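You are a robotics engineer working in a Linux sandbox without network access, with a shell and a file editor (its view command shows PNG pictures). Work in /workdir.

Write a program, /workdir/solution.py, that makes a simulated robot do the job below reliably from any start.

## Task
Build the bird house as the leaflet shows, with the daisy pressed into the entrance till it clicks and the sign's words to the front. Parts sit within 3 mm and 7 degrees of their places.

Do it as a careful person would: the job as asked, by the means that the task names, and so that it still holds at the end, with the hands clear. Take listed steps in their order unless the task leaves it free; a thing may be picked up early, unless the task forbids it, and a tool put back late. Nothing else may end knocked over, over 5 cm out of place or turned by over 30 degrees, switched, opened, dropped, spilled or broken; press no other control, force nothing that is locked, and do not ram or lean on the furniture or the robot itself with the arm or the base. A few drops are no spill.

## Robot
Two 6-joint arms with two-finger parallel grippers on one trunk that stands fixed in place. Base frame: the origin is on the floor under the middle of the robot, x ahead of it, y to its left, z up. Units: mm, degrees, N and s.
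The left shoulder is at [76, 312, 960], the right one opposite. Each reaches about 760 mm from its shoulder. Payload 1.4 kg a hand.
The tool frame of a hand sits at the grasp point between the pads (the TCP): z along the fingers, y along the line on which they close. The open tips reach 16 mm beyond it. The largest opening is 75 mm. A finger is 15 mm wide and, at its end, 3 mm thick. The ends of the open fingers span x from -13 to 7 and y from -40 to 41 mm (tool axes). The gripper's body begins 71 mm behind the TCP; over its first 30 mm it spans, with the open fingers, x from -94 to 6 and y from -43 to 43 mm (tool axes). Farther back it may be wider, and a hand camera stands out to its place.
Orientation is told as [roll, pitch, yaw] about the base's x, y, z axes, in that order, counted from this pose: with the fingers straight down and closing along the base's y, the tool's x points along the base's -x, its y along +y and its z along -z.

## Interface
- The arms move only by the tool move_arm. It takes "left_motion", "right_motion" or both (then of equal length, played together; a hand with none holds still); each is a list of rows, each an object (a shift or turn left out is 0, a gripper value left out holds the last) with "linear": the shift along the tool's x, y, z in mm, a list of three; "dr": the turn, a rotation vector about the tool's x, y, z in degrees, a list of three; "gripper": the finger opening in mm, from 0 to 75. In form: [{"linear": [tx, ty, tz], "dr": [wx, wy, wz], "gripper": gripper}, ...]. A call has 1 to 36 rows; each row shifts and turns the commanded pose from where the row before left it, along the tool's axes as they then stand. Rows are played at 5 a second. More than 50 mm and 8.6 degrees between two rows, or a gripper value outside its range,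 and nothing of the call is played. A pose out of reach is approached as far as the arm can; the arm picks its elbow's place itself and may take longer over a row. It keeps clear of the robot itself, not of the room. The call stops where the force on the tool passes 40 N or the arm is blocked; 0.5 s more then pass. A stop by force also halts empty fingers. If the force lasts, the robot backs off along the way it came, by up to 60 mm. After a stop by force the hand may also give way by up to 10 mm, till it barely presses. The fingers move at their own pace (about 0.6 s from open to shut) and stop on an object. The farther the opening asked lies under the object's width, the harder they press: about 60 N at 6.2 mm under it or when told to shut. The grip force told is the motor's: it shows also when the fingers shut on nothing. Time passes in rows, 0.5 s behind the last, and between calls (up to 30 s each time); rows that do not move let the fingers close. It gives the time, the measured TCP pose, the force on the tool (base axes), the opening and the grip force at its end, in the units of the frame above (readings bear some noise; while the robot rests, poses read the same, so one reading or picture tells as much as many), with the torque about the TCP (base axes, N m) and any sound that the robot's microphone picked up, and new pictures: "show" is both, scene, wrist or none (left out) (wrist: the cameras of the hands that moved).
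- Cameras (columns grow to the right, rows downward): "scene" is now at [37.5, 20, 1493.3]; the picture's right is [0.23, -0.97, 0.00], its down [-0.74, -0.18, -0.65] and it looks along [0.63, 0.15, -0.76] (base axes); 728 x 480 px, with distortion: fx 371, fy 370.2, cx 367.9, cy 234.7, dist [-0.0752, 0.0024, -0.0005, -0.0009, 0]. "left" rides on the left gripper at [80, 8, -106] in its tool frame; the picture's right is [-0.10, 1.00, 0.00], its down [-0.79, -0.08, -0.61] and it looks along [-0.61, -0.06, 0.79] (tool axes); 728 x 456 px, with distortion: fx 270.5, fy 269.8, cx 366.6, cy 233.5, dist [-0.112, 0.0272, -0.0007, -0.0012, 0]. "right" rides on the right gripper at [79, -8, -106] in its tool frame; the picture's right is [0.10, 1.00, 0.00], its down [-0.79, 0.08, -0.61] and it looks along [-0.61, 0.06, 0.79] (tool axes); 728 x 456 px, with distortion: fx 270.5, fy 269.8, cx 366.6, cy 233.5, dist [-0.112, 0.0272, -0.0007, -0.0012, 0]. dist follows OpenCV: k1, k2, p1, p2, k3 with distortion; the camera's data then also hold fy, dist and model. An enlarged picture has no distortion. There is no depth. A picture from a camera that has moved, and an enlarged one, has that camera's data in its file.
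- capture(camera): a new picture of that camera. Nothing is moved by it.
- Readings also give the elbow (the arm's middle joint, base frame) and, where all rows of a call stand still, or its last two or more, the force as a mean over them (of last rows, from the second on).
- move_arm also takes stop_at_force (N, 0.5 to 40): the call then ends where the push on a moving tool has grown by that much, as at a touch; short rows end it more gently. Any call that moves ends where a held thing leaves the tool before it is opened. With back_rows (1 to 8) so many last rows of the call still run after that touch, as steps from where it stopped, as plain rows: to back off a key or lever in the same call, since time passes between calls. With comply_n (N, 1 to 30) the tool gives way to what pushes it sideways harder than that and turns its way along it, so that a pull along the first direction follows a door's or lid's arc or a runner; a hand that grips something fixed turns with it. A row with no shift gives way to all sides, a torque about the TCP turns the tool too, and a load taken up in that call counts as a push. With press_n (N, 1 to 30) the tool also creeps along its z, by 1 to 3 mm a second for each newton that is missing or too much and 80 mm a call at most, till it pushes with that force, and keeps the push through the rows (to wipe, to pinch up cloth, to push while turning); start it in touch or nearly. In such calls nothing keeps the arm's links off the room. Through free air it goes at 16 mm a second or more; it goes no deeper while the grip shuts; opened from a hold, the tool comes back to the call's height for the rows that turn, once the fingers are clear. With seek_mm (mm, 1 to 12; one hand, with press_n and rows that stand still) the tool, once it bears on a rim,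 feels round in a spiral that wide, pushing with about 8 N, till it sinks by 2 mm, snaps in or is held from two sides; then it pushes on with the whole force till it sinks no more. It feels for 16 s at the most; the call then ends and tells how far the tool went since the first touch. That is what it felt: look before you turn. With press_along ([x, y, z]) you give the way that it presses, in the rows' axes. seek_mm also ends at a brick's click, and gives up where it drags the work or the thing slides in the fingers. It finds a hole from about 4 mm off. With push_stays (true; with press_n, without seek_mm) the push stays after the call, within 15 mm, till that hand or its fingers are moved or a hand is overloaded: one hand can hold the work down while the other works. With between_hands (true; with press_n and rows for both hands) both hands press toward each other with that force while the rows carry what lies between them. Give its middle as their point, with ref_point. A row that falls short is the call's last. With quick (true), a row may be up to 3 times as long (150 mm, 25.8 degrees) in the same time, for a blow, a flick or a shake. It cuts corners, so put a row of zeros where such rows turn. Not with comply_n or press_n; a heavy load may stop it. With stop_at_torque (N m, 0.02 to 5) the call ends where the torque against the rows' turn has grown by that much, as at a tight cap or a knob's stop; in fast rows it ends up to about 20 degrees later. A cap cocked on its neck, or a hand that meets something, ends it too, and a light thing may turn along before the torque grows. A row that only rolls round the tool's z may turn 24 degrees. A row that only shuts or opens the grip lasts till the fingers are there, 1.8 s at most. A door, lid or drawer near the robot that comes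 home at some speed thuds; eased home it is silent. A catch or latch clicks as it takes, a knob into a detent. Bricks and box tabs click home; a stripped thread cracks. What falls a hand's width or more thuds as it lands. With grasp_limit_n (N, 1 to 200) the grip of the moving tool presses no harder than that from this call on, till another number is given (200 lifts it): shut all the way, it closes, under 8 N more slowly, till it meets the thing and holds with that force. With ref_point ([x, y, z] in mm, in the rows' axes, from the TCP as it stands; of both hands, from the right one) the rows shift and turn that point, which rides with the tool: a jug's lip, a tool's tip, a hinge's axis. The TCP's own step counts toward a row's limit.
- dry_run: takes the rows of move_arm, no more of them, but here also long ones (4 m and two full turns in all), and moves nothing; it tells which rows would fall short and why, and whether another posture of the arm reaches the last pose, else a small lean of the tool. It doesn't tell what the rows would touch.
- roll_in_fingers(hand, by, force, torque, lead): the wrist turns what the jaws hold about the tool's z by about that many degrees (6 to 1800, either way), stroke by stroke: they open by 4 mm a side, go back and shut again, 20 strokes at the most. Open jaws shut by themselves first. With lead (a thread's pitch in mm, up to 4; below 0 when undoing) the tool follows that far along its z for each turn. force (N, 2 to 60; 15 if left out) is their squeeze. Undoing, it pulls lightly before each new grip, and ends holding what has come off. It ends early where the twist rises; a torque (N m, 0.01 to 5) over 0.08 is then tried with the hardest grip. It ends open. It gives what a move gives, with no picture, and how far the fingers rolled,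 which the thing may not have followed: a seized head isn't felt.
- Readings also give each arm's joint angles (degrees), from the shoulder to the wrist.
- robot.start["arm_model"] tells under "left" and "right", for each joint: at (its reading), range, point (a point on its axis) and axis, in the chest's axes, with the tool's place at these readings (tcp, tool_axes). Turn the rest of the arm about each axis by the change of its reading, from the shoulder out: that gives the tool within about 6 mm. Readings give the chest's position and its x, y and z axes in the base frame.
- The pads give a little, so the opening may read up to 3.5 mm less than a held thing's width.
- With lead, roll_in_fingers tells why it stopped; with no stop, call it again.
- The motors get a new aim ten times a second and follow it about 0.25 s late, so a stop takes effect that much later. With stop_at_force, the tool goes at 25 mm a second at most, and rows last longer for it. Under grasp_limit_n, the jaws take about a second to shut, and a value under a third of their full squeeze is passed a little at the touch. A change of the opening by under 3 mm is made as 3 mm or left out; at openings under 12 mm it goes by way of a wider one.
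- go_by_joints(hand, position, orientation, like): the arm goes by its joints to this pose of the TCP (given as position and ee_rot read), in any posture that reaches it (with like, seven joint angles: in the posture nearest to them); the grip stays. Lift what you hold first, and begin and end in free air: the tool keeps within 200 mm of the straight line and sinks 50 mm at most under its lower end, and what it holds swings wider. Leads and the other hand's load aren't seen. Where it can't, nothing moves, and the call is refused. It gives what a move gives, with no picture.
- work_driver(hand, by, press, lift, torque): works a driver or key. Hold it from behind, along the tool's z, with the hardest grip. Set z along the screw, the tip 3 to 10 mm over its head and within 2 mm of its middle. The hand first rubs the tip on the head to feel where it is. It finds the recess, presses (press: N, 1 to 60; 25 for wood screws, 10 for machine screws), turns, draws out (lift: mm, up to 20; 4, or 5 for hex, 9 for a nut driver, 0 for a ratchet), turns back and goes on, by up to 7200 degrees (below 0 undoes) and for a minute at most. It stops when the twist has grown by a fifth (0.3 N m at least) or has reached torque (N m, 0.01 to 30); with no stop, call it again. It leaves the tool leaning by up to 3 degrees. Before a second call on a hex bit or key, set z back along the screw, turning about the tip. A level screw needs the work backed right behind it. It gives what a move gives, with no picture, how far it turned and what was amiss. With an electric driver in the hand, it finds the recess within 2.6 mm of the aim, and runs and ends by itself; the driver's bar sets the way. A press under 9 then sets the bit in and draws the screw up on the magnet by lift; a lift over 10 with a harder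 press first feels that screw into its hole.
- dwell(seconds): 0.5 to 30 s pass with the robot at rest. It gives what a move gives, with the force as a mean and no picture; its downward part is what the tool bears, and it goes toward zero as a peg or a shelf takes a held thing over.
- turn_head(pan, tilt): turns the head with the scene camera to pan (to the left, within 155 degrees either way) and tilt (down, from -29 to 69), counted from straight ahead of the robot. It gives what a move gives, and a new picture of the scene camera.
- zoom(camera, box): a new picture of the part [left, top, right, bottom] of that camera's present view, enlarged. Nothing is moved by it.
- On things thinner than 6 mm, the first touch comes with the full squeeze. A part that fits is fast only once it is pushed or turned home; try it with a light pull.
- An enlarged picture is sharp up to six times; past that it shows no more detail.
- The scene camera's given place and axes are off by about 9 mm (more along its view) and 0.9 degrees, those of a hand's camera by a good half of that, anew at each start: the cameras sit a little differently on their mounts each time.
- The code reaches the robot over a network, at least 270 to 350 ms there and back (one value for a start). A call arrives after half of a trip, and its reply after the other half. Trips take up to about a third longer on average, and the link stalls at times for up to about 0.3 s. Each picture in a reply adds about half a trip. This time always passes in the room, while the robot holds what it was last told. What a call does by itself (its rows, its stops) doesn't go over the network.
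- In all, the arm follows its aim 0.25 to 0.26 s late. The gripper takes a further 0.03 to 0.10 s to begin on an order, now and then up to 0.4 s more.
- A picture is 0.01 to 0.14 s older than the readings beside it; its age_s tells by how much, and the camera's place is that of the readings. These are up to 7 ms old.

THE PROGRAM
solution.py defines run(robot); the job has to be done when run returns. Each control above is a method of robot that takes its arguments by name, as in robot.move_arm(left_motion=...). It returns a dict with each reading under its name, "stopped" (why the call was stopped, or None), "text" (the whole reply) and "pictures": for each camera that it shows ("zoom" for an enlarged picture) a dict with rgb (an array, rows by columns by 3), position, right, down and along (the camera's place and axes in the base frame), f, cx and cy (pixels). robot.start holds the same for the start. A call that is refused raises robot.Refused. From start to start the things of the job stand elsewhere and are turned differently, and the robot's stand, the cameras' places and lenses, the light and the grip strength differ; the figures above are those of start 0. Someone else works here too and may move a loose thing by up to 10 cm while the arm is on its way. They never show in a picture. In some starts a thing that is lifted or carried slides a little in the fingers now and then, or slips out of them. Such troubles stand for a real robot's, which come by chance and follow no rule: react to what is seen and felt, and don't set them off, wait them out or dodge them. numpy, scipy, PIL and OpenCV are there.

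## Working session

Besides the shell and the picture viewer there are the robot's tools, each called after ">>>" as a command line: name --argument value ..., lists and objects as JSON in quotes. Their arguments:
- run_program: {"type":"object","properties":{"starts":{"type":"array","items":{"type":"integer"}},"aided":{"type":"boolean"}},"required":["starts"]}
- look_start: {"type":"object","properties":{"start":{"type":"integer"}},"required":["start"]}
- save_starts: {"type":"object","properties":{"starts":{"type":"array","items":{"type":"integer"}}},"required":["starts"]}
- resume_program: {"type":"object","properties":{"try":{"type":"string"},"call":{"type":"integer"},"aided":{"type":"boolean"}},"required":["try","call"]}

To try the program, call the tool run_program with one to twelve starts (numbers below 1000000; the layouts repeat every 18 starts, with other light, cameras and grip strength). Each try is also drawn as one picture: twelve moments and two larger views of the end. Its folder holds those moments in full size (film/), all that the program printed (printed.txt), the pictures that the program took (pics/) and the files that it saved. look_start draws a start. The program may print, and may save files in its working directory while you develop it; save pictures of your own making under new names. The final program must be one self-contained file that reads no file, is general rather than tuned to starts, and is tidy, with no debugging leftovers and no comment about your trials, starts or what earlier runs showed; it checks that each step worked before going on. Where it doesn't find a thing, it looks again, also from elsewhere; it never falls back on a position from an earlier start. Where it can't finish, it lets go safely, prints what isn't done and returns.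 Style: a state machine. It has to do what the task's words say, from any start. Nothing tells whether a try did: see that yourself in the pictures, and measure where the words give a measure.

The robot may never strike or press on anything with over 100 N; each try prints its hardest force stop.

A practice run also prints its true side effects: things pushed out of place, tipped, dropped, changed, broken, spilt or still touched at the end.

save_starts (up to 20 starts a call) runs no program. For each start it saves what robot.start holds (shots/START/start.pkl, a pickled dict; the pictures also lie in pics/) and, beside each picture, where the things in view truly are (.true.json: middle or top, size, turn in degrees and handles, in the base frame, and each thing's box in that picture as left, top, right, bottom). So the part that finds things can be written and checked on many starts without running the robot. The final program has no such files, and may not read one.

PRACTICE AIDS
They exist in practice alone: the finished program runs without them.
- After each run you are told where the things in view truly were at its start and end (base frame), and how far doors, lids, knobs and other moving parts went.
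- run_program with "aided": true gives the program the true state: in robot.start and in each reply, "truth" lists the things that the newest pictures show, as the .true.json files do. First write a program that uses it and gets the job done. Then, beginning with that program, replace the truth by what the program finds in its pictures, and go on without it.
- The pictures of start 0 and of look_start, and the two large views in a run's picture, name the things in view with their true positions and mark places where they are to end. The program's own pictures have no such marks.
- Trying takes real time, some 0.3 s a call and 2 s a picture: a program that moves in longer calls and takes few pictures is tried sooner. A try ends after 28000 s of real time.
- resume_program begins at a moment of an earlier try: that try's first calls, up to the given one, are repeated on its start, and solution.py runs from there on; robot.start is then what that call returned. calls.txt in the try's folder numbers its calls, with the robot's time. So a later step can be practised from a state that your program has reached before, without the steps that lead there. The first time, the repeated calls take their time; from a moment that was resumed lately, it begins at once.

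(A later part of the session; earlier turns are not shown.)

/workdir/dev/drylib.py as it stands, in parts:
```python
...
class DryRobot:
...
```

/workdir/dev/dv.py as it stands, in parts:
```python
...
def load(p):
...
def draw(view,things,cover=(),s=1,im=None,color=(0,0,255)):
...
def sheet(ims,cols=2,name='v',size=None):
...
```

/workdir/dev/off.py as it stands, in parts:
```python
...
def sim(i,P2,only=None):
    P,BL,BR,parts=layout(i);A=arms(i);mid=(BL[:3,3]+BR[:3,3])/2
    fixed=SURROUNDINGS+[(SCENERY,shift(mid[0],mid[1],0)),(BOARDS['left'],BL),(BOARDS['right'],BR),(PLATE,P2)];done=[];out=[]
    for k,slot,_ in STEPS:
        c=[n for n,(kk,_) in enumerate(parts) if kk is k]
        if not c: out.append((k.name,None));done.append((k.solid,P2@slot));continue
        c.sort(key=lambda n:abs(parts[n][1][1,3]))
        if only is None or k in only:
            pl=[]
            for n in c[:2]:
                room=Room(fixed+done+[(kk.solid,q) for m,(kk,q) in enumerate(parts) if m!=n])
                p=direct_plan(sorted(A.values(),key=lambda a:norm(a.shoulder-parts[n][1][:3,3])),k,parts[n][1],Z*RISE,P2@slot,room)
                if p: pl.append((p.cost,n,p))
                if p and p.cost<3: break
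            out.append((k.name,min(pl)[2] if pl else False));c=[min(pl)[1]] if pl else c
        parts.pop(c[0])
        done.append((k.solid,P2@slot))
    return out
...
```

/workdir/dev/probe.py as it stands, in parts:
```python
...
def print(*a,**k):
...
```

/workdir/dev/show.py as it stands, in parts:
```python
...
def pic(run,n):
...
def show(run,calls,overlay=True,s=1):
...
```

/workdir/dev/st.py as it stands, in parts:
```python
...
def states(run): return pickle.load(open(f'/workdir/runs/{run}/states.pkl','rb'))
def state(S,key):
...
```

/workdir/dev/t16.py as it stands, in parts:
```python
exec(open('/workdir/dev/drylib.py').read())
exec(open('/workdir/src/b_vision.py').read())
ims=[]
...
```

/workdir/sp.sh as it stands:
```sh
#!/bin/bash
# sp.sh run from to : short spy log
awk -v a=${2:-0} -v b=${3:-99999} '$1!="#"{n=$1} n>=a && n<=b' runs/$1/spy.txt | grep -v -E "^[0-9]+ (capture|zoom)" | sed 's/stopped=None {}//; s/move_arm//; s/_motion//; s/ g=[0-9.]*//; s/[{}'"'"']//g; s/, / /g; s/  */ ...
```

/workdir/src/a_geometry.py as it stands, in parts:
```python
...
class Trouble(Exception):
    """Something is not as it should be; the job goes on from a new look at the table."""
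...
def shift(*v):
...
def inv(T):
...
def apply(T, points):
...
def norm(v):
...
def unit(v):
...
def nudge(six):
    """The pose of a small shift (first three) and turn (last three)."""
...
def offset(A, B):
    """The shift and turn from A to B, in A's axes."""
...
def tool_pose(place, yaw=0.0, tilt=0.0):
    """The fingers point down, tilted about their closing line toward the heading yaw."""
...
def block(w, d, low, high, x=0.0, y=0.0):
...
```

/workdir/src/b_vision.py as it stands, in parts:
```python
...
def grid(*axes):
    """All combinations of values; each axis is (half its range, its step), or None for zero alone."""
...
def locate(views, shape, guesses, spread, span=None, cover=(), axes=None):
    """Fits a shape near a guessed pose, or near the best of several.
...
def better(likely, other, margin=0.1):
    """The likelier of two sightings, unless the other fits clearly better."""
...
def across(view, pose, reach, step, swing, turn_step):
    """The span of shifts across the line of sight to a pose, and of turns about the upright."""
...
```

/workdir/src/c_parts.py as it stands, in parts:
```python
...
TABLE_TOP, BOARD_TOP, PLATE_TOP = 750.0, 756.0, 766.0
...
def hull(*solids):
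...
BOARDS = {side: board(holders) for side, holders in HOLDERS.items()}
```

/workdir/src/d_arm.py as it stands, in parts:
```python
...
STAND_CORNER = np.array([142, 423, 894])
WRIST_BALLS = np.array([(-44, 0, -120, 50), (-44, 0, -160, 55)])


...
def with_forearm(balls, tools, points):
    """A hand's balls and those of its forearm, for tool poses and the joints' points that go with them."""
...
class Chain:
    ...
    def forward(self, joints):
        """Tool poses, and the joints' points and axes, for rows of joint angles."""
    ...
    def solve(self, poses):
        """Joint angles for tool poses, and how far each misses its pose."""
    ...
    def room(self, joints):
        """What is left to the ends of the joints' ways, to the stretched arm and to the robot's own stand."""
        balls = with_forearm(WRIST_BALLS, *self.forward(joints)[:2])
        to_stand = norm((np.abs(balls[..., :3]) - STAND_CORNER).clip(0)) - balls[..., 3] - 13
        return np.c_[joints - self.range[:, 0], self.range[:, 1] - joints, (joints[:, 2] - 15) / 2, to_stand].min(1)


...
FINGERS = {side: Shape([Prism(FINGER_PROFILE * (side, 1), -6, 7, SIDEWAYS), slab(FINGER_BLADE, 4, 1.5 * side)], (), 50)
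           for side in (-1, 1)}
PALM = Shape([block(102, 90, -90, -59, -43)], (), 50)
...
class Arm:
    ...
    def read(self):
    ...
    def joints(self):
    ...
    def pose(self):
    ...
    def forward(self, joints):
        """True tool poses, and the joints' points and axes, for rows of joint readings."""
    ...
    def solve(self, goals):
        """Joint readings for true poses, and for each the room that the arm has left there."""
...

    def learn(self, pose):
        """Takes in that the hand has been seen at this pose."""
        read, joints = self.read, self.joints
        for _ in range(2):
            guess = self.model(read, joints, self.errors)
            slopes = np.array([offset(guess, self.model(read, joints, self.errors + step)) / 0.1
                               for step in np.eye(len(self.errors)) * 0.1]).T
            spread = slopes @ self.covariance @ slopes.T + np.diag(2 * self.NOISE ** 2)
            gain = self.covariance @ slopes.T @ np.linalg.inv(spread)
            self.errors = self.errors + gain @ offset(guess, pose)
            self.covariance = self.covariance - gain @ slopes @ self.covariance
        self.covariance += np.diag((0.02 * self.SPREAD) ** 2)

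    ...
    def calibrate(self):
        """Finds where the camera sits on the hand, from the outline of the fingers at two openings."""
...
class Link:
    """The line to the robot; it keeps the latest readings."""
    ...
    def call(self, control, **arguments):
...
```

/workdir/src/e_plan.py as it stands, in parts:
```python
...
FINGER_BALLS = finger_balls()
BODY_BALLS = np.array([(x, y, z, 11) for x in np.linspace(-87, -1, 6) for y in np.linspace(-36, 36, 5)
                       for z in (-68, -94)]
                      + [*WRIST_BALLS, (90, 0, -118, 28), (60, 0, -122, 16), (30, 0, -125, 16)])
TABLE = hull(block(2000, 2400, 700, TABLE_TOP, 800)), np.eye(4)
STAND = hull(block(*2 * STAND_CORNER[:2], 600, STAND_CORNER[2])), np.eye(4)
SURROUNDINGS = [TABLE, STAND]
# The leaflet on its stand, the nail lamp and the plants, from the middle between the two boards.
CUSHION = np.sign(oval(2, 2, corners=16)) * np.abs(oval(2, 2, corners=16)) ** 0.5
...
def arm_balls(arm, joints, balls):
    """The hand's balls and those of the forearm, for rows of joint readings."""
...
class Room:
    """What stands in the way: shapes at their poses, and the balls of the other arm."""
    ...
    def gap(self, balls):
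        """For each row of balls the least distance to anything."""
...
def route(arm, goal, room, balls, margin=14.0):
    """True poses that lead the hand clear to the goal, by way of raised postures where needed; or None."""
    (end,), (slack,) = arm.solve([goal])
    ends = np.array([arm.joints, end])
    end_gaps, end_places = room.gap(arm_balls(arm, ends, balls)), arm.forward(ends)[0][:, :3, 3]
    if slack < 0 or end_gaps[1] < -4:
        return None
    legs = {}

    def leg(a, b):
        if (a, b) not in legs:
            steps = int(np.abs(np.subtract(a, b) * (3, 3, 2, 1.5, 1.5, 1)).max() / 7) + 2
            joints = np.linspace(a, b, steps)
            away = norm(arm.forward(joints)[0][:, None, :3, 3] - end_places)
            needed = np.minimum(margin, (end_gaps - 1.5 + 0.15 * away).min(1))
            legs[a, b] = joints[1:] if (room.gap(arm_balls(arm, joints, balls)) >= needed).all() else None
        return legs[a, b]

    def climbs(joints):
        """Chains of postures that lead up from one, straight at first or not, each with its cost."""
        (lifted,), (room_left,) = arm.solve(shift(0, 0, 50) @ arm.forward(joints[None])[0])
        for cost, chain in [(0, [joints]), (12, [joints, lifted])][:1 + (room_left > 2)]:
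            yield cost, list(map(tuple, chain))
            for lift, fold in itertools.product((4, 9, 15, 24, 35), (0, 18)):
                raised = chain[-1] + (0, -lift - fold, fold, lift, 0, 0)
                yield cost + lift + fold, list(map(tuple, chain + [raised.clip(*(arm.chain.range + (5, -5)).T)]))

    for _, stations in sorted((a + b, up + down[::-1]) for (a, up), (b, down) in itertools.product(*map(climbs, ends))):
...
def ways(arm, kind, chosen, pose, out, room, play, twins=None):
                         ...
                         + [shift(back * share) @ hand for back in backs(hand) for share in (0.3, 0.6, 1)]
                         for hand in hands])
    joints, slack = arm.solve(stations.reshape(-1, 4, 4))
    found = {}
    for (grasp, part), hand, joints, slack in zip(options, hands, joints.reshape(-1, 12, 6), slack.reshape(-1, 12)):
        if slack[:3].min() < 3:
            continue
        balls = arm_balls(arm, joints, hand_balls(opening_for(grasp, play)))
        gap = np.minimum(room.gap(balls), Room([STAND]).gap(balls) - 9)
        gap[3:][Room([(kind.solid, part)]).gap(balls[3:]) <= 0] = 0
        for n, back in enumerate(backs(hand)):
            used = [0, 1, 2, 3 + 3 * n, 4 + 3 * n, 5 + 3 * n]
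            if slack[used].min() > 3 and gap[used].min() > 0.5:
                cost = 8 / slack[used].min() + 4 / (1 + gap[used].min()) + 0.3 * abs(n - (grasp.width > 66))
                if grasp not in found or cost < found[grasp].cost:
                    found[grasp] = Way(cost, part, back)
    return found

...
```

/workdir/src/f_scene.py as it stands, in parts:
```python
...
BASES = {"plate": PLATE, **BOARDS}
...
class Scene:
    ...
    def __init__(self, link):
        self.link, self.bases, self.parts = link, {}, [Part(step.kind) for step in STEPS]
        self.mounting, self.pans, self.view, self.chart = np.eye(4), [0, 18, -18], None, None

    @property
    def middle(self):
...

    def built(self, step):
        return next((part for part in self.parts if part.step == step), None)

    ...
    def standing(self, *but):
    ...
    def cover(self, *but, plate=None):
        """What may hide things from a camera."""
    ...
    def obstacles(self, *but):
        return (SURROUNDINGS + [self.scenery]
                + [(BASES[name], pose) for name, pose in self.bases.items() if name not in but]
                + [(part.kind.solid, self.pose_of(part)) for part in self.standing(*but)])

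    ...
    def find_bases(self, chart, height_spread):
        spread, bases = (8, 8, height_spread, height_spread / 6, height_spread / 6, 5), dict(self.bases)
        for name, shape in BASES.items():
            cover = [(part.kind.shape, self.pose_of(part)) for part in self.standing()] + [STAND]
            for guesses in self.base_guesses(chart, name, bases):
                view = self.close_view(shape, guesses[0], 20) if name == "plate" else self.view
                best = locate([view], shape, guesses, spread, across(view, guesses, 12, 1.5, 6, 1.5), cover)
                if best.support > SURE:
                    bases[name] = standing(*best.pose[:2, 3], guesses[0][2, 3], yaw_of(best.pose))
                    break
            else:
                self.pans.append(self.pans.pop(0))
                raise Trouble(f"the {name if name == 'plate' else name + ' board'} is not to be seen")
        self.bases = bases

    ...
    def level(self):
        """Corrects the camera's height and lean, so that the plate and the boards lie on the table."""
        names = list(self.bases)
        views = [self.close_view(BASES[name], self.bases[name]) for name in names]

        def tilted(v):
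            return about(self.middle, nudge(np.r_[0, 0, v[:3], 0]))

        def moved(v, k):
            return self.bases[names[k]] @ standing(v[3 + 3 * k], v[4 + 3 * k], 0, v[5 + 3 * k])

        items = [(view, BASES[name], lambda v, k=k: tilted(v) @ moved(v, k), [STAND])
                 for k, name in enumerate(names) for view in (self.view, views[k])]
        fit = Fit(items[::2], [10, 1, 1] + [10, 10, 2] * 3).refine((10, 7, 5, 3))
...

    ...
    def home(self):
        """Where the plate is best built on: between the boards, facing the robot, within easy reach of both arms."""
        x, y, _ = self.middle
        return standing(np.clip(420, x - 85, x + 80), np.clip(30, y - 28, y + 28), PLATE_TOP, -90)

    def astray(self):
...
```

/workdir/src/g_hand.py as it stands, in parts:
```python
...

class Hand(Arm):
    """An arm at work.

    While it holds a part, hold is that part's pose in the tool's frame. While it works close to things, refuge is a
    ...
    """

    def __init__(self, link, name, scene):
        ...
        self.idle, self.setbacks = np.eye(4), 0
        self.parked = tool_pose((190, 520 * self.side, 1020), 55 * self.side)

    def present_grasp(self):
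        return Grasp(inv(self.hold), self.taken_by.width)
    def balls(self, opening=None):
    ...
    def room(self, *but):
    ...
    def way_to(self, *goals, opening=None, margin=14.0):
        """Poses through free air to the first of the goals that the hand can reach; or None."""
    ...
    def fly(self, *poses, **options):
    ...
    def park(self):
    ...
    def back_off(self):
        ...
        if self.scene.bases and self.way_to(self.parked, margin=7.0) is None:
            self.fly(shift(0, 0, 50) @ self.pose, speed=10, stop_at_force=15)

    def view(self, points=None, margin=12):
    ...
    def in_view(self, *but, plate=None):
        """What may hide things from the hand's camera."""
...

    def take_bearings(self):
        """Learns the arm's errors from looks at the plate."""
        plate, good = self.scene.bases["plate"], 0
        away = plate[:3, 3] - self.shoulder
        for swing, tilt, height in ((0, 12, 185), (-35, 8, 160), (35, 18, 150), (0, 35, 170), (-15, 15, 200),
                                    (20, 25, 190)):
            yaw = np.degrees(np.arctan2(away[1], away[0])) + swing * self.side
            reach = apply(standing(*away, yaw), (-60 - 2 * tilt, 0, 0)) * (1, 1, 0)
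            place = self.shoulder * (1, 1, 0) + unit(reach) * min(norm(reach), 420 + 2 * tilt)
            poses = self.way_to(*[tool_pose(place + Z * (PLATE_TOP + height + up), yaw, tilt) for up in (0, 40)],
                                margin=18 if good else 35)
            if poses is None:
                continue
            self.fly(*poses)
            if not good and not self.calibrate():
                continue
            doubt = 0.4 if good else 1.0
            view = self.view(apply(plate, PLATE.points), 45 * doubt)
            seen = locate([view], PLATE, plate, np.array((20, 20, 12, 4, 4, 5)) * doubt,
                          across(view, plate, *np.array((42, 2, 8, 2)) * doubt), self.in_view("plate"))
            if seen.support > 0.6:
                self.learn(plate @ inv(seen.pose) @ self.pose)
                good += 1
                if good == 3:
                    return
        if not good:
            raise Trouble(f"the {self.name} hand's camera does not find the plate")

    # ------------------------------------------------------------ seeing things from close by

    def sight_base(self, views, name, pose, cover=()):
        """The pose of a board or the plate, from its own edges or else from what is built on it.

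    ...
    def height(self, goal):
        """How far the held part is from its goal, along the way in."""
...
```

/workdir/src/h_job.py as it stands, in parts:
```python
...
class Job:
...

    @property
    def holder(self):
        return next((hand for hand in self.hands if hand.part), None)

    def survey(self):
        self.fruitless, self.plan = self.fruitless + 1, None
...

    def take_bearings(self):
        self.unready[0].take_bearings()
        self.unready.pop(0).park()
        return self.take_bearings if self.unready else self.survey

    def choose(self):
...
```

```bash
cd /workdir && ./sp.sh 028_start11 75 92 260; cat > dev/t26.py <<'E'
exec(open('/workdir/dev/drylib.py').read());exec(open('/workdir/dev/st.py').read())
S,PL=states('028_start11');print([k for k in S][:12])
k=[k for k in S if k[1]=='recover'][1];job=state(S,k)
p=[p for p in PL if p[0]<=k[0] and p[1]=='left'][-1]
r=DryRobot(11);job.link=job.scene.link=Link(r)
for h in job.hands:h.link=job.link
h=job.hands[0];h.aim=p[2]
r.T['left']=p[3];r.T['right']=job.hands[1].parked;job.link.call('move_arm',left_motion=[{'linear':[0,0,0],'dr':[0,0,0]}],right_motion=[{'linear':[0,0,0],'dr':[0,0,0]}])
print(h.errors.round(1),h.joints,h.pose[:3,3],h.chain.range.T)
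print(h.solve([h.parked]),h.room().gap(arm_balls(h,np.array([h.joints,h.solve([h.parked])[0][0]]),h.balls())))
print(h.way_to(h.parked) is None)
E
python dev/t26.py
```

```text
77 left: 12 t=114.7 p=[415.9 14.3 916.0] r=[-0.1 -17.7 2.4] f=[5.4 -4.0 0.6] gap=74.9 
78 left: 1 t=116.2 p=[416.1 14.9 915.2] r=[0.1 -17.7 2.5] f=[1.8 -1.0 0.0] gap=19.9 
80 left: 1 t=118.2 p=[415.7 15.0 917.0] r=[0.2 -17.6 2.5] f=[-1.4 0.8 0.5] gap=74.9 
83 left: 8 t=122.2 p=[447.4 68.3 925.3] r=[0.8 -30.3 -31.2] f=[-0.3 -0.4 -0.3] gap=74.9 
85 left: 14 t=126.5 p=[456.0 85.5 966.2] r=[-1.0 -10.4 -45.6] f=[-1.7 0.1 -0.4] gap=74.9 
# Setback: the left arm finds no clear way.
# recover None None
87 left: 8 stop_at_force: 15 t=129.1 p=[456.3 85.9 983.5] r=[-1.0 -10.5 -45.6] f=[2.3 -1.7 1.1] gap=74.9 TEXT left hand out of reach approached as far as the arm can: row 4 (row 4: joint 4 at its end (1 is at the shoulder); short by 6.0 mm and 0.0 degrees)
# Setback: the left arm was stopped on its way.
# recover None None
88 left: 7 stop_at_force: 15 t=130.4 p=[456.1 85.9 986.4] r=[-1.0 -10.5 -45.6] f=[1.3 -1.5 1.7] gap=74.9 TEXT left hand out of reach approached as far as the arm can: row 2 (row 2: joint 4 at its end (1 is at the shoulder); short by 7.0 mm and 0.0 degrees)
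# Setback: the left arm was stopped on its way.
# recover None None
89 left: 7 stop_at_force: 15 t=131.7 p=[454.5 87.1 988.5] r=[-0.9 -11.1 -45.6] f=[-2.1 1.0 -1.6] gap=74.9 TEXT left hand out of reach approached as far as the arm can: row 2 (row 2: joint 4 at its end (1 is at the shoulder); short by 7.0 mm and 0.0 degrees)
# Setback: the left arm was stopped on its way.
# recover None None
90 left: 7 stop_at_force: 15 t=133.0 p=[454.1 87.4 991.2] r=[-0.8 -11.1 -45.6] f=[0.3 -0.9 -0.1] gap=74.9 TEXT left hand out of reach approached as far as the arm can: row 2 (row 2: joint 4 at its end (1 is at the shoulder); short by 8.0 mm and 0.0 degrees)
# Setback: the left arm was stopped on its way.
# recover None None
91 left: 7 stop_at_force: 15 t=134.3 p=[452.8 87.9 992.2] r=[-0.8 -11.2 -45.7] f=[-5.7 3.3 -3.9] gap=74.9 TEXT left hand out of reach approached as far as the arm can: row 2 (row 2: joint 4 at its end (1 is at the shoulder); short by 7.0 mm and 0.0 degrees)
# Setback: the left arm was stopped on its way.
# recover None None
92 left: 7 stop_at_force: 15 t=135.6 p=[452.4 88.2 995.0] r=[-0.8 -11.2 -45.7] f=[0.2 -0.3 -0.4] gap=74.9 TEXT left hand out of reach approached as far as the arm can: row 2 (row 2: joint 4 at its end (1 is at the shoulder); short by 7.0 mm and 0.0 degrees)
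# Setback: the left arm was stopped on its way.
# recover None None
[(0, 'survey'), (22, 'take_bearings'), (59, 'recover'), (59, 'survey'), (63, 'take_bearings'), (86, 'recover'), (87, 'recover'), (88, 'recover'), (89, 'recover'), (90, 'recover'), (91, 'recover'), (92, 'recover')]
[ -0.5  -0.3  -0.4  -4.1  -1.3  -1.9  -0.1   0.2  -0.1  -0.2  -0.1   0.1 -24.1  -2.3  -0.8   0.   -1.3   0.2  -0.1   0.1   0.1] [ 28.56  45.19  43.74  81.4   86.01 -16.79] [449.09  75.29 968.99] [[-148.  -88.    2.  -88.    2. -118.]
 [ 173.  118.  175.   88.  178.  118.]]
(array([[-55.17,  10.2 ,  84.9 ,  89.76,  91.12,   1.39]]), array([-1.76])) [36. 36.]
True
```

```bash
cd /workdir && python - <<'E'
import re
def sub(f,a,b,n=1):
    s=open(f).read();assert s.count(a)>=1,(f,a);assert n!=1 or s.count(a)==1,(f,a,s.count(a));open(f,'w').write(s.replace(a,b))
open('/workdir/dev/ed.py','w').write('''def sub(f,a,b):
    f='/workdir/src/'+[x for x in __import__('os').listdir('/workdir/src') if x.startswith(f)][0]
    s=open(f).read();assert s.count(a)==1,(f,a[:60],s.count(a));open(f,'w').write(s.replace(a,b))
''')
exec(open('/workdir/dev/ed.py').read())
import shutil,os
shutil.copytree('src','bak/src_028',dirs_exist_ok=True)
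# wide fit
open('src/b_vision.py','a').write('''

def locate_widely(view, shape, pose, doubt, cover):
    """Fits a plate or a board that may be 40 mm and 6 degrees from the pose, times the doubt."""
    spread = np.array((20, 20, 12, 4, 4, 5)) * doubt
    guesses = [shift(step * doubt) @ pose for step in grid((28, 28), (28, 28), (12, 12))]
    seen = locate([view], shape, guesses, spread, across(view, pose, *np.array((14, 2, 6, 2)) * doubt), cover)
    if seen.support > 0.8:
        return seen
    guesses = [seen.pose @ nudge(step * doubt) for step in grid(None, None, (6, 6), (3, 3), (3, 3), None)]
    return better(seen, locate([view], shape, guesses, spread / 2, across(view, pose, 6, 1, 3, 1), cover), 0)
''')
# body balls in the stand check
sub('d_arm','''WRIST_BALLS = np.array([(-44, 0, -120, 50), (-44, 0, -160, 55)])
''','''BODY_BALLS = np.array([(x, y, z, 11) for x in np.linspace(-87, -1, 6) for y in np.linspace(-36, 36, 5)
                       for z in (-68, -94)]
                      + [(-44, 0, -120, 50), (-44, 0, -160, 55), (90, 0, -118, 28), (60, 0, -122, 16),
                         (30, 0, -125, 16)])
''')
sub('e_plan','''BODY_BALLS = np.array([(x, y, z, 11) for x in np.linspace(-87, -1, 6) for y in np.linspace(-36, 36, 5)
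                       for z in (-68, -94)]
                      + [*WRIST_BALLS, (90, 0, -118, 28), (60, 0, -122, 16), (30, 0, -125, 16)])
''','')
sub('d_arm','''        balls = with_forearm(WRIST_BALLS, *self.forward(joints)[:2])
        to_stand = norm((np.abs(balls[..., :3]) - STAND_CORNER).clip(0)) - balls[..., 3] - 13
        return np.c_[joints - self.range[:, 0], self.range[:, 1] - joints, (joints[:, 2] - 15) / 2, to_stand].min(1)
''','''        balls = with_forearm(BODY_BALLS, *self.forward(joints)[:2])
        to_stand = norm((np.abs(balls[..., :3]) - STAND_CORNER).clip(0)) - balls[..., 3] - 10
        return np.c_[joints - self.range[:, 0], self.range[:, 1] - joints, (joints[:, 2] - 15) / 2, to_stand].min(1)

    def raised(self, joints, lift, fold=0):
        """A higher posture, and with fold one that is nearer to the shoulder."""
        return (joints + (0, -lift - fold, fold, lift, 0, 0)).clip(*(self.range + (5, -5)).T)
''')
sub('e_plan','''                raised = chain[-1] + (0, -lift - fold, fold, lift, 0, 0)
                yield cost + lift + fold, list(map(tuple, chain + [raised.clip(*(arm.chain.range + (5, -5)).T)]))
''','''                yield cost + lift + fold, list(map(tuple, chain + [arm.chain.raised(chain[-1], lift, fold)]))
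''')
sub('e_plan','''    if slack < 0 or end_gaps[1] < -4:
        return None
    legs = {}
''','''    if slack < margin / 6 or end_gaps[1] < -4:
        return None
    legs, least_slack = {}, min(arm.chain.room(ends).min(), 2) - 1
''')
sub('e_plan','''            legs[a, b] = joints[1:] if (room.gap(arm_balls(arm, joints, balls)) >= needed).all() else None
''','''            free = arm.chain.room(joints).min() > least_slack
            legs[a, b] = joints[1:] if free and (room.gap(arm_balls(arm, joints, balls)) >= needed).all() else None
''')
sub('e_plan','''        gap = np.minimum(room.gap(balls), Room([STAND]).gap(balls) - 9)
''','''        gap = room.gap(balls)
''')
sub('e_plan','''STAND = hull(block(*2 * STAND_CORNER[:2], 600, STAND_CORNER[2])), np.eye(4)
SURROUNDINGS = [TABLE, STAND]
''','''STAND = hull(block(*2 * STAND_CORNER[:2], 600, STAND_CORNER[2]))
''')
sub('f_scene','''        self.mounting, self.pans, self.view, self.chart = np.eye(4), [0, 18, -18], None, None
''','''        self.mounting, self.pans, self.view, self.chart = np.eye(4), [0, 18, -18], None, None
        self.origin = np.zeros(3)  # where the robot stands, in the frame of the head's camera
''')
sub('f_scene','''    def built(self, step):''','''    @property
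    def stand(self):
        return STAND, shift(self.origin)

    def built(self, step):''')
sub('f_scene','(SURROUNDINGS + [self.scenery]','([TABLE, self.stand, self.scenery]')
sub('f_scene','for part in self.standing()] + [STAND]','for part in self.standing()] + [self.stand]')
sub('f_scene','@ moved(v, k), [STAND])','@ moved(v, k), [self.stand])')
sub('f_scene','''        x, y, _ = self.middle
        return standing(np.clip(420, x - 85, x + 80), np.clip(30, y - 28, y + 28), PLATE_TOP, -90)
''','''        x, y = np.clip(self.origin[:2] + (420, 30), self.middle[:2] - (85, 28), self.middle[:2] + (80, 28))
        return standing(x, y, PLATE_TOP, -90)
''')
sub('h_job','''        self.unready.pop(0).park()
''','''        self.unready.pop(0).park()
        self.scene.origin = np.mean([hand.errors[12:15] for hand in self.hands], 0)
''')
sub('g_hand','''        self.parked = tool_pose((190, 520 * self.side, 1020), 55 * self.side)

''','''        self.parking = self.chain.solve(tool_pose((195, 525 * self.side, 1020), 55 * self.side, 5))[0]

    @property
    def parked(self):
        return self.forward(self.parking)[0][0]

''')
sub('g_hand','''            self.fly(shift(0, 0, 50) @ self.pose, speed=10, stop_at_force=15)
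''','''            self.fly(*self.forward(self.chain.raised(self.joints, 6, 2)[None])[0], speed=10, stop_at_force=15)
''')
s=open('src/g_hand.py').read()
a=s.index('    def take_bearings(self):');b=s.index('    # ------------------------------------------------------------ seeing things from close by')
s=s[:a]+'''    def take_bearings(self):
        """Learns the arm's errors from looks at the plate and at the board on its side."""
        good = 0
        for name, looks, enough in (("plate", PLATE_LOOKS, 3), (self.name, BOARD_LOOKS, 5)):
            for look in looks:
                if good < enough:
                    good += self.take_bearing(name, *look, not good)
            if not good:
                raise Trouble(f"the {self.name} hand's camera does not find the plate")

    def take_bearing(self, name, swing, tilt, height, first):
        base = self.scene.bases[name]
        away = base[:3, 3] - self.shoulder
        yaw = np.degrees(np.arctan2(away[1], away[0])) + swing * self.side
        reach = apply(standing(*away, yaw), (-60 - 2 * tilt, 0, 0)) * (1, 1, 0)
        place = self.shoulder * (1, 1, 0) + unit(reach) * min(norm(reach), 420 + 2 * tilt)
        poses = self.way_to(*[tool_pose(place + Z * (PLATE_TOP + height + up), yaw, tilt) for up in (0, 40, -20)],
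                            margin=35 if first else 22)
        if poses is None:
            return False
        self.fly(*poses)
        if first and not self.calibrate():
            return False
        doubt = 1.0 if first else 0.5
        view = self.view(apply(base, BASES[name].points), 45 * doubt)
        seen = locate_widely(view, BASES[name], base, doubt, self.in_view(name))
        if seen.support > 0.6:
            self.learn(base @ inv(seen.pose) @ self.pose, 1 if name == "plate" else 2)
        return seen.support > 0.6

'''+s[b:]
s=s.replace('''

class Hand(Arm):''','''# Where a hand takes its bearings from: its swing, tilt and height.
PLATE_LOOKS = [(0, 12, 185), (-35, 8, 160), (35, 18, 150), (0, 35, 170), (-15, 15, 200), (20, 25, 190)]
BOARD_LOOKS = [(-70, 10, 190), (70, 10, 190), (-45, 15, 200), (45, 15, 200)]


class Hand(Arm):''')
open('src/g_hand.py','w').write(s)
sub('d_arm','''    def learn(self, pose):
        """Takes in that the hand has been seen at this pose."""''','''    def learn(self, pose, doubt=1.0):
        """Takes in that the hand has been seen at this pose; the doubt scales the noise of that sighting."""''')
sub('d_arm','np.diag(2 * self.NOISE ** 2)','np.diag(2 * (doubt * self.NOISE) ** 2)')
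E
sed -i 's/SURROUNDINGS+/[TABLE,(STAND,np.eye(4))]+/' dev/off.py; cat dev/dv.py dev/dry.py; grep -n "STAND\b" dev/*.py | head
```

```text
import sys,glob,json,pickle,time
for f in sorted(glob.glob('/workdir/src/*.py')):
    exec(compile(open(f).read(),f,'exec'))
np.set_printoptions(precision=2,suppress=True,linewidth=170)
def load(p):
    p=p[:-4] if p.endswith('.png') else p
    d=json.load(open(p+'.json'));d['rgb']=cv2.imread(p+'.png')[...,::-1].copy();return View(d)
def draw(view,things,cover=(),s=1,im=None,color=(0,0,255)):
    if im is None: im=cv2.resize(view.rgb[...,::-1],None,fx=s,fy=s,interpolation=cv2.INTER_CUBIC)
    for sh,T in things:
        o=Outline(view,sh,T,cover)
        for p in o.pixels:
            q=(p+.5)*s-.5
            cv2.circle(im,(int(q[0]*16),int(q[1]*16)),10,color,-1,cv2.LINE_AA,4)
    return im
def sheet(ims,cols=2,name='v',size=None):
    size=size or ims[0].shape[1::-1]
    ims=[cv2.resize(i,size,interpolation=cv2.INTER_AREA) for i in ims]
    ims+=[np.zeros_like(ims[0])]*(-len(ims)%cols)
    cv2.imwrite(f'/workdir/dev/{name}.png',np.vstack([np.hstack(ims[i:i+cols]) for i in range(0,len(ims),cols)]))
def start(i): return pickle.load(open(f'/workdir/shots/{i}/start.pkl','rb'))
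def truth(i):
    out={}
    for cam in ('scene','left','right'):
        for th in json.load(open(f'/workdir/shots/{i}/pics/000_{cam}.true.json'))['things']:
            if th['centre'] not in [t['centre'] for t in out.get(th['name'],[])]: out.setdefault(th['name'],[]).append(th)
    return out
def asview(d):
    v=View.__new__(View);v.__dict__.update(d);return v
exec(open('/workdir/dev/drylib.py').read())
for i in sys.argv[1:]: dry(int(i))
dev/ex31.py:15:            g=Room([STAND]).gap(arm_balls(arm,q,hand_balls(75)))
dev/off.py:27:    fixed=[TABLE,(STAND,np.eye(4))]+[(SCENERY,shift(mid[0],mid[1],0)),(BOARDS['left'],BL),(BOARDS['right'],BR),(PLATE,P2)];done=[];out=[]
dev/t10.py:13:        nm=lambda o:'STAND' if o is STAND else 'TABLE' if o is TABLE else next((kk.name for kk in KN.values() if kk.solid is o[0]),'base')
dev/t12.py:3:def nm(o): return 'STAND' if o is STAND else 'TABLE' if o is TABLE else 'SCEN' if o[0] is SCENERY else next((kk.name for kk in KN.values() if kk.solid is o[0]),'base')
dev/t15.py:2:def nm(o): return 'STAND' if o is STAND else 'TABLE' if o is TABLE else 'SCEN' if o[0] is SCENERY else next((kk.name for kk in KN.values() if kk.solid is o[0]),'base')
dev/t22.py:11:        print(run,c,q[0].round(),'gaps',g.round(),'pts',p[0,3:].round().tolist(),'cam',cam.round(),'other',Room([],bl).gap(br[None]).round(),'allstand',Room([STAND]).gap(br[None]).round(),'shift',arm.errors[12:15].round())
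dev/t23.py:8:    G=np.array([Room([STAND]).gap(x[:,None]) for x in b])
```

```bash
cd /workdir && for r in 028_start25 028_start21 028_start44 028_start4; do echo $r; awk '$1>55 && ($2=="left"||$2=="right")' runs/$r/vision.txt | awk '{split($3,a,"=");split($4,b,"="); printf "%s:%s%s/%s ", $1,substr($2,1,1),a[2],b[2]}' | fold -w 200 | head -12; echo; done
```

```text
028_start25
127:l0.75/298 127:r0.71/156 151:l0.74/295 151:r0.72/156 156:l0.85/367 188:l0.76/315 188:r0.69/156 192:l0.84/393 222:l0.77/335 222:r0.71/156 226:l0.86/420 260:l0.79/360 260:r0.69/156 265:l0.85/305 309:
l0.81/374 309:r0.70/156 314:l0.82/317 360:l0.83/381 360:r0.72/156 365:l0.81/107 411:l0.85/398 411:r0.71/156 415:l0.79/170 455:l0.86/417 455:r0.71/156 459:r0.38/75 462:r0.39/88 465:l0.86/417 465:r0.68/
161 470:r0.41/52 473:r0.43/74 476:l0.86/417 476:r0.70/161 481:r0.28/86 484:r0.32/109 487:l0.86/417 487:r0.68/161 492:r0.39/87 495:r0.40/86 498:l0.86/417 498:r0.69/161 503:r0.45/78 506:r0.40/83 509:l0.
86/417 509:r0.71/161 514:r0.37/52 517:r0.42/76 520:l0.86/417 520:r0.69/161 525:r0.33/85 528:r0.31/109 
028_start21
85:l0.74/308 85:r0.71/144 114:l0.74/311 114:r0.69/144 118:l0.74/172 150:l0.75/330 150:r0.67/144 155:l0.77/234 195:l0.75/345 195:r0.70/144 199:l0.71/166 239:l0.76/360 239:r0.67/144 244:l0.85/322 288:l0
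.78/373 288:r0.69/144 293:l0.85/328 338:l0.79/380 338:r0.70/144 343:l0.74/145 399:l0.79/395 399:r0.70/144 403:l0.88/310 449:l0.81/417 449:r0.70/144 454:r0.63/49 478:l0.81/417 478:r0.68/145 500:l0.81/4
17 500:r0.71/144 519:l0.81/417 519:r0.67/145 524:r0.81/85 527:r0.74/62 533:r0.83/70 537:l0.81/417 537:r0.69/144 543:r0.75/72 566:l0.81/417 566:r0.69/145 584:l0.81/417 584:r0.70/145 632:l0.81/417 632:r
0.69/144 636:r0.51/167 722:l0.81/417 722:r0.72/153 744:l0.81/417 744:r0.72/153 748:r0.18/83 751:r0.22/88 754:l0.80/417 754:r0.66/170 759:r0.26/91 762:r0.35/106 765:l0.81/417 765:r0.67/170 770:r0.20/82
 773:r0.29/102 776:l0.80/417 776:r0.67/170 781:r0.24/88 784:r0.26/87 787:l0.81/417 787:r0.68/170 792:r0.27/73 795:r0.21/64 798:l0.81/417 798:r0.68/170 803:r0.25/81 806:r0.29/65 809:l0.80/417 809:r0.68
/170 814:r0.17/82 817:r0.25/81 
028_start44
92:l0.76/287 92:r0.84/160 120:l0.76/287 120:r0.82/161 142:l0.77/287 142:r0.81/161 146:l0.79/383 182:l0.77/305 182:r0.81/161 187:l0.78/368 216:l0.81/323 216:r0.82/159 220:l0.79/406 253:l0.84/343 253:r0
.83/161 258:l0.81/318 296:l0.85/357 296:r0.82/161 301:l0.80/313 344:l0.88/376 344:r0.81/159 349:l0.73/117 398:l0.89/397 398:r0.84/162 402:l0.80/124 448:l0.90/417 448:r0.83/161 453:r0.75/61 543:l0.89/4
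17 543:r0.82/160 547:r0.38/117 578:l0.90/417 578:r0.84/171 583:r0.75/190 612:l0.90/417 612:r0.82/190 616:r0.75/230 646:l0.90/417 646:r0.84/208 650:r0.89/65 681:l0.89/417 681:r0.83/213 685:r0.49/70 723
:l0.90/417 723:r0.81/213 
028_start4
89:l0.80/303 89:r0.74/162 93:l0.78/181 126:l0.80/317 126:r0.72/164 132:l0.81/232 164:l0.80/333 164:r0.76/164 168:l0.83/162 249:l0.82/348 249:r0.77/167 254:l0.84/315 295:l0.83/361 295:r0.75/167 300:l0.
84/325 415:l0.84/374 415:r0.73/165 475:l0.85/373 475:r0.74/162 479:l0.78/135 490:l0.84/396 490:r0.73/167 543:l0.86/396 543:r0.75/163 548:l0.89/315 592:l0.86/417 592:r0.74/165 597:r0.46/47 616:l0.87/41
7 616:r0.75/167 633:l0.87/417 633:r0.74/162 650:l0.88/417 650:r0.75/167 654:r0.59/59 657:r0.69/40 663:r0.54/60 666:r0.66/39 669:l0.87/417 669:r0.74/165 675:r0.78/65 697:l0.87/417 697:r0.76/164 716:l0.
87/417 716:r0.75/162 733:l0.87/417 733:r0.76/164 738:r0.73/44 741:r0.73/45 747:r0.73/60 750:r0.68/64 
```

```bash
cd /workdir && cat dev/show.py; cat > dev/t27.py <<'E'
import sys;sys.argv=sys.argv[:1];__name__='x'
exec(open('/workdir/dev/show.py').read());exec(open('/workdir/dev/st.py').read())
ims=[]
for run,c in (('028_start25',459),('028_start25',470),('028_start21',748),('028_start21',636),('028_start44',547),('028_start44',685),('028_start4',597),('028_start4',654)):
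    L=pickle.load(open(f'/workdir/runs/{run}/log.pkl','rb'));S,PL=states(run)
    job=state(S,max(k for k in S if k[0]<=c));arm=job.plan.arm
    e=[e for e in L if e[0]==c and e[1]=='right'][0];v=pic(run,e[2][0][0]);v.pose=e[2][0][1]
    hand=v.pose@inv(arm.mount);cover=[(FINGERS[s],hand@shift(0,s*20,0)) for s in (-1,1)]+[(PALM,hand)]+job.scene.cover('right')
    t=time.time();s=locate_widely(v,BOARDS['right'],e[3],0.7,cover)
    print(run,c,f'{e[5]:.2f} -> {s.support:.2f} n={s.shown:.0f}',offset(e[3],s.pose).round(1),offset(hand,e[3]@inv(s.pose)@hand).round(1),f'{time.time()-t:.1f}s')
    im=draw(v,[(BOARDS['right'],e[3])],cover,color=(255,0,0));ims.append(draw(v,[(BOARDS['right'],s.pose)],cover,im=im))
sheet(ims,2)
E
python dev/t27.py
```

```text
# usage: show.py run call [call...] : pictures used in the fits logged at these calls, with fitted outlines
exec(open('/workdir/dev/dv.py').read())
SH={k.name:k.shape for k in (A_POST,A_WALL,A_GABLE,AN_ENTRANCE,A_DAISY,A_SIGN,A_FENCE,A_ROOF,A_BIRD)};SH.update(BASES)
def pic(run,n):
    fs=sorted(glob.glob(f'/workdir/runs/{run}/pics/*.png'),key=lambda p:int(p.split('/')[-1].split('_')[0]));fs=[f for f in fs if '/000_' not in f]
    ns=[int(l.split()[0]) for l in open(f'/workdir/runs/{run}/spy.txt') if l.split()[1] in ('capture','zoom','turn_head')]
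    return load(fs[len(fs)-len(ns)+ns.index(n)])
def show(run,calls,overlay=True,s=1):
    L=pickle.load(open(f'/workdir/runs/{run}/log.pkl','rb'));ims=[]
    for c in calls:
        es=[e for e in L if any(n==c for n,_ in e[2])]
        v=pic(run,c)
        im=cv2.resize(v.rgb[...,::-1],None,fx=s,fy=s,interpolation=cv2.INTER_CUBIC)
        if es and overlay:
            v.pose=[p for n,p in es[0][2] if n==c][0]
            things=[(SH[e[1]],e[4]) for e in es if e[1] in SH]
            for k,t in enumerate(things): draw(v,[t],[o for o in things if o[0] is not t[0]],s,im,[(0,0,255),(255,0,0),(0,255,255),(255,0,255)][k%4])
        cv2.putText(im,str(c),(5,20),0,.7,(255,255,255),2);ims.append(im)
    return ims
if __name__=='__main__':
    a=sys.argv[1:];raw='raw' in a;a=[x for x in a if x!='raw']
    ims=show(a[0],[int(x) for x in a[1:]],not raw);sheet(ims,2 if len(ims)>1 else 1,size=(728,456))Traceback (most recent call last):
  File "/workdir/dev/t27.py", line 6, in <module>
    job=state(S,max(k for k in S if k[0]<=c));arm=job.plan.arm
  File "<string>", line 8, in state
  File "<string>", line 5, in persistent_load
  File "<string>", line 5, in <lambda>
NameError: name 'KN' is not defined
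```

```bash
cd /workdir && sed -i "2a KN={k.name:k for k in (A_POST,A_WALL,A_GABLE,AN_ENTRANCE,A_DAISY,A_SIGN,A_FENCE,A_ROOF,A_BIRD)}" dev/t27.py && sed -i 's/job.scene.cover/setattr(job.scene,"origin",np.zeros(3)) or job.scene.cover/; s/cover=\[(FINGERS\[s\],hand@shift(0,s\*20,0)) for s in (-1,1)\]+\[(PALM,hand)\]+setattr(job.scene,"origin",np.zeros(3)) or /cover=[(FINGERS[s],hand@shift(0,s*20,0)) for s in (-1,1)]+[(PALM,hand)]+/' dev/t27.py && OMP_NUM_THREADS=1 python dev/t27.py
```

```text
028_start25 459 0.38 -> 0.81 n=83 [  1.2 -20.9   2.9   1.1  -0.2  -0.1] [ 7.5 20.9  3.8  1.1 -0.2  0.3] 0.4s
028_start25 470 0.41 -> 0.79 n=70 [  2.1 -20.4   3.8   1.5  -0.   -0.1] [13.4 17.3  5.4  1.2 -0.8  0.3] 0.6s
028_start21 748 0.18 -> 0.37 n=53 [ 12.5 -17.   -6.   -0.8  -0.1  -1.3] [-11.1 -14.8   2.7  -0.2  -0.1  -1.5] 0.7s
028_start21 636 0.51 -> 0.71 n=110 [  2.3 -10.2  -7.7  -1.3  -1.    0. ] [-0.9 -7.1 -5.3  1.3 -1.  -0.2] 1.1s
028_start44 547 0.38 -> 0.75 n=68 [ 2.8 -7.2 -8.7 -0.4 -1.  -0.4] [-9.5  0.4  1.2 -0.9 -0.4  0.5] 0.6s
028_start44 685 0.49 -> 0.93 n=52 [-5.4 -2.9 -6.8 -0.6 -0.5  0.9] [-3.3 -7.5 -6.2  0.5 -0.7  0.8] 0.3s
028_start4 597 0.46 -> 0.69 n=39 [ 3.3 -7.6 -2.1 -0.6 -0.1  0.2] [-4.1 -5.9 -3.4  0.4 -0.3  0.3] 0.8s
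028_start4 654 0.59 -> 0.88 n=25 [ 2.8 -8.6 -2.3  0.1 -0.4  0.1] [ 3.1  8.9 -1.9  0.1  0.4  0.1] 0.4s
```

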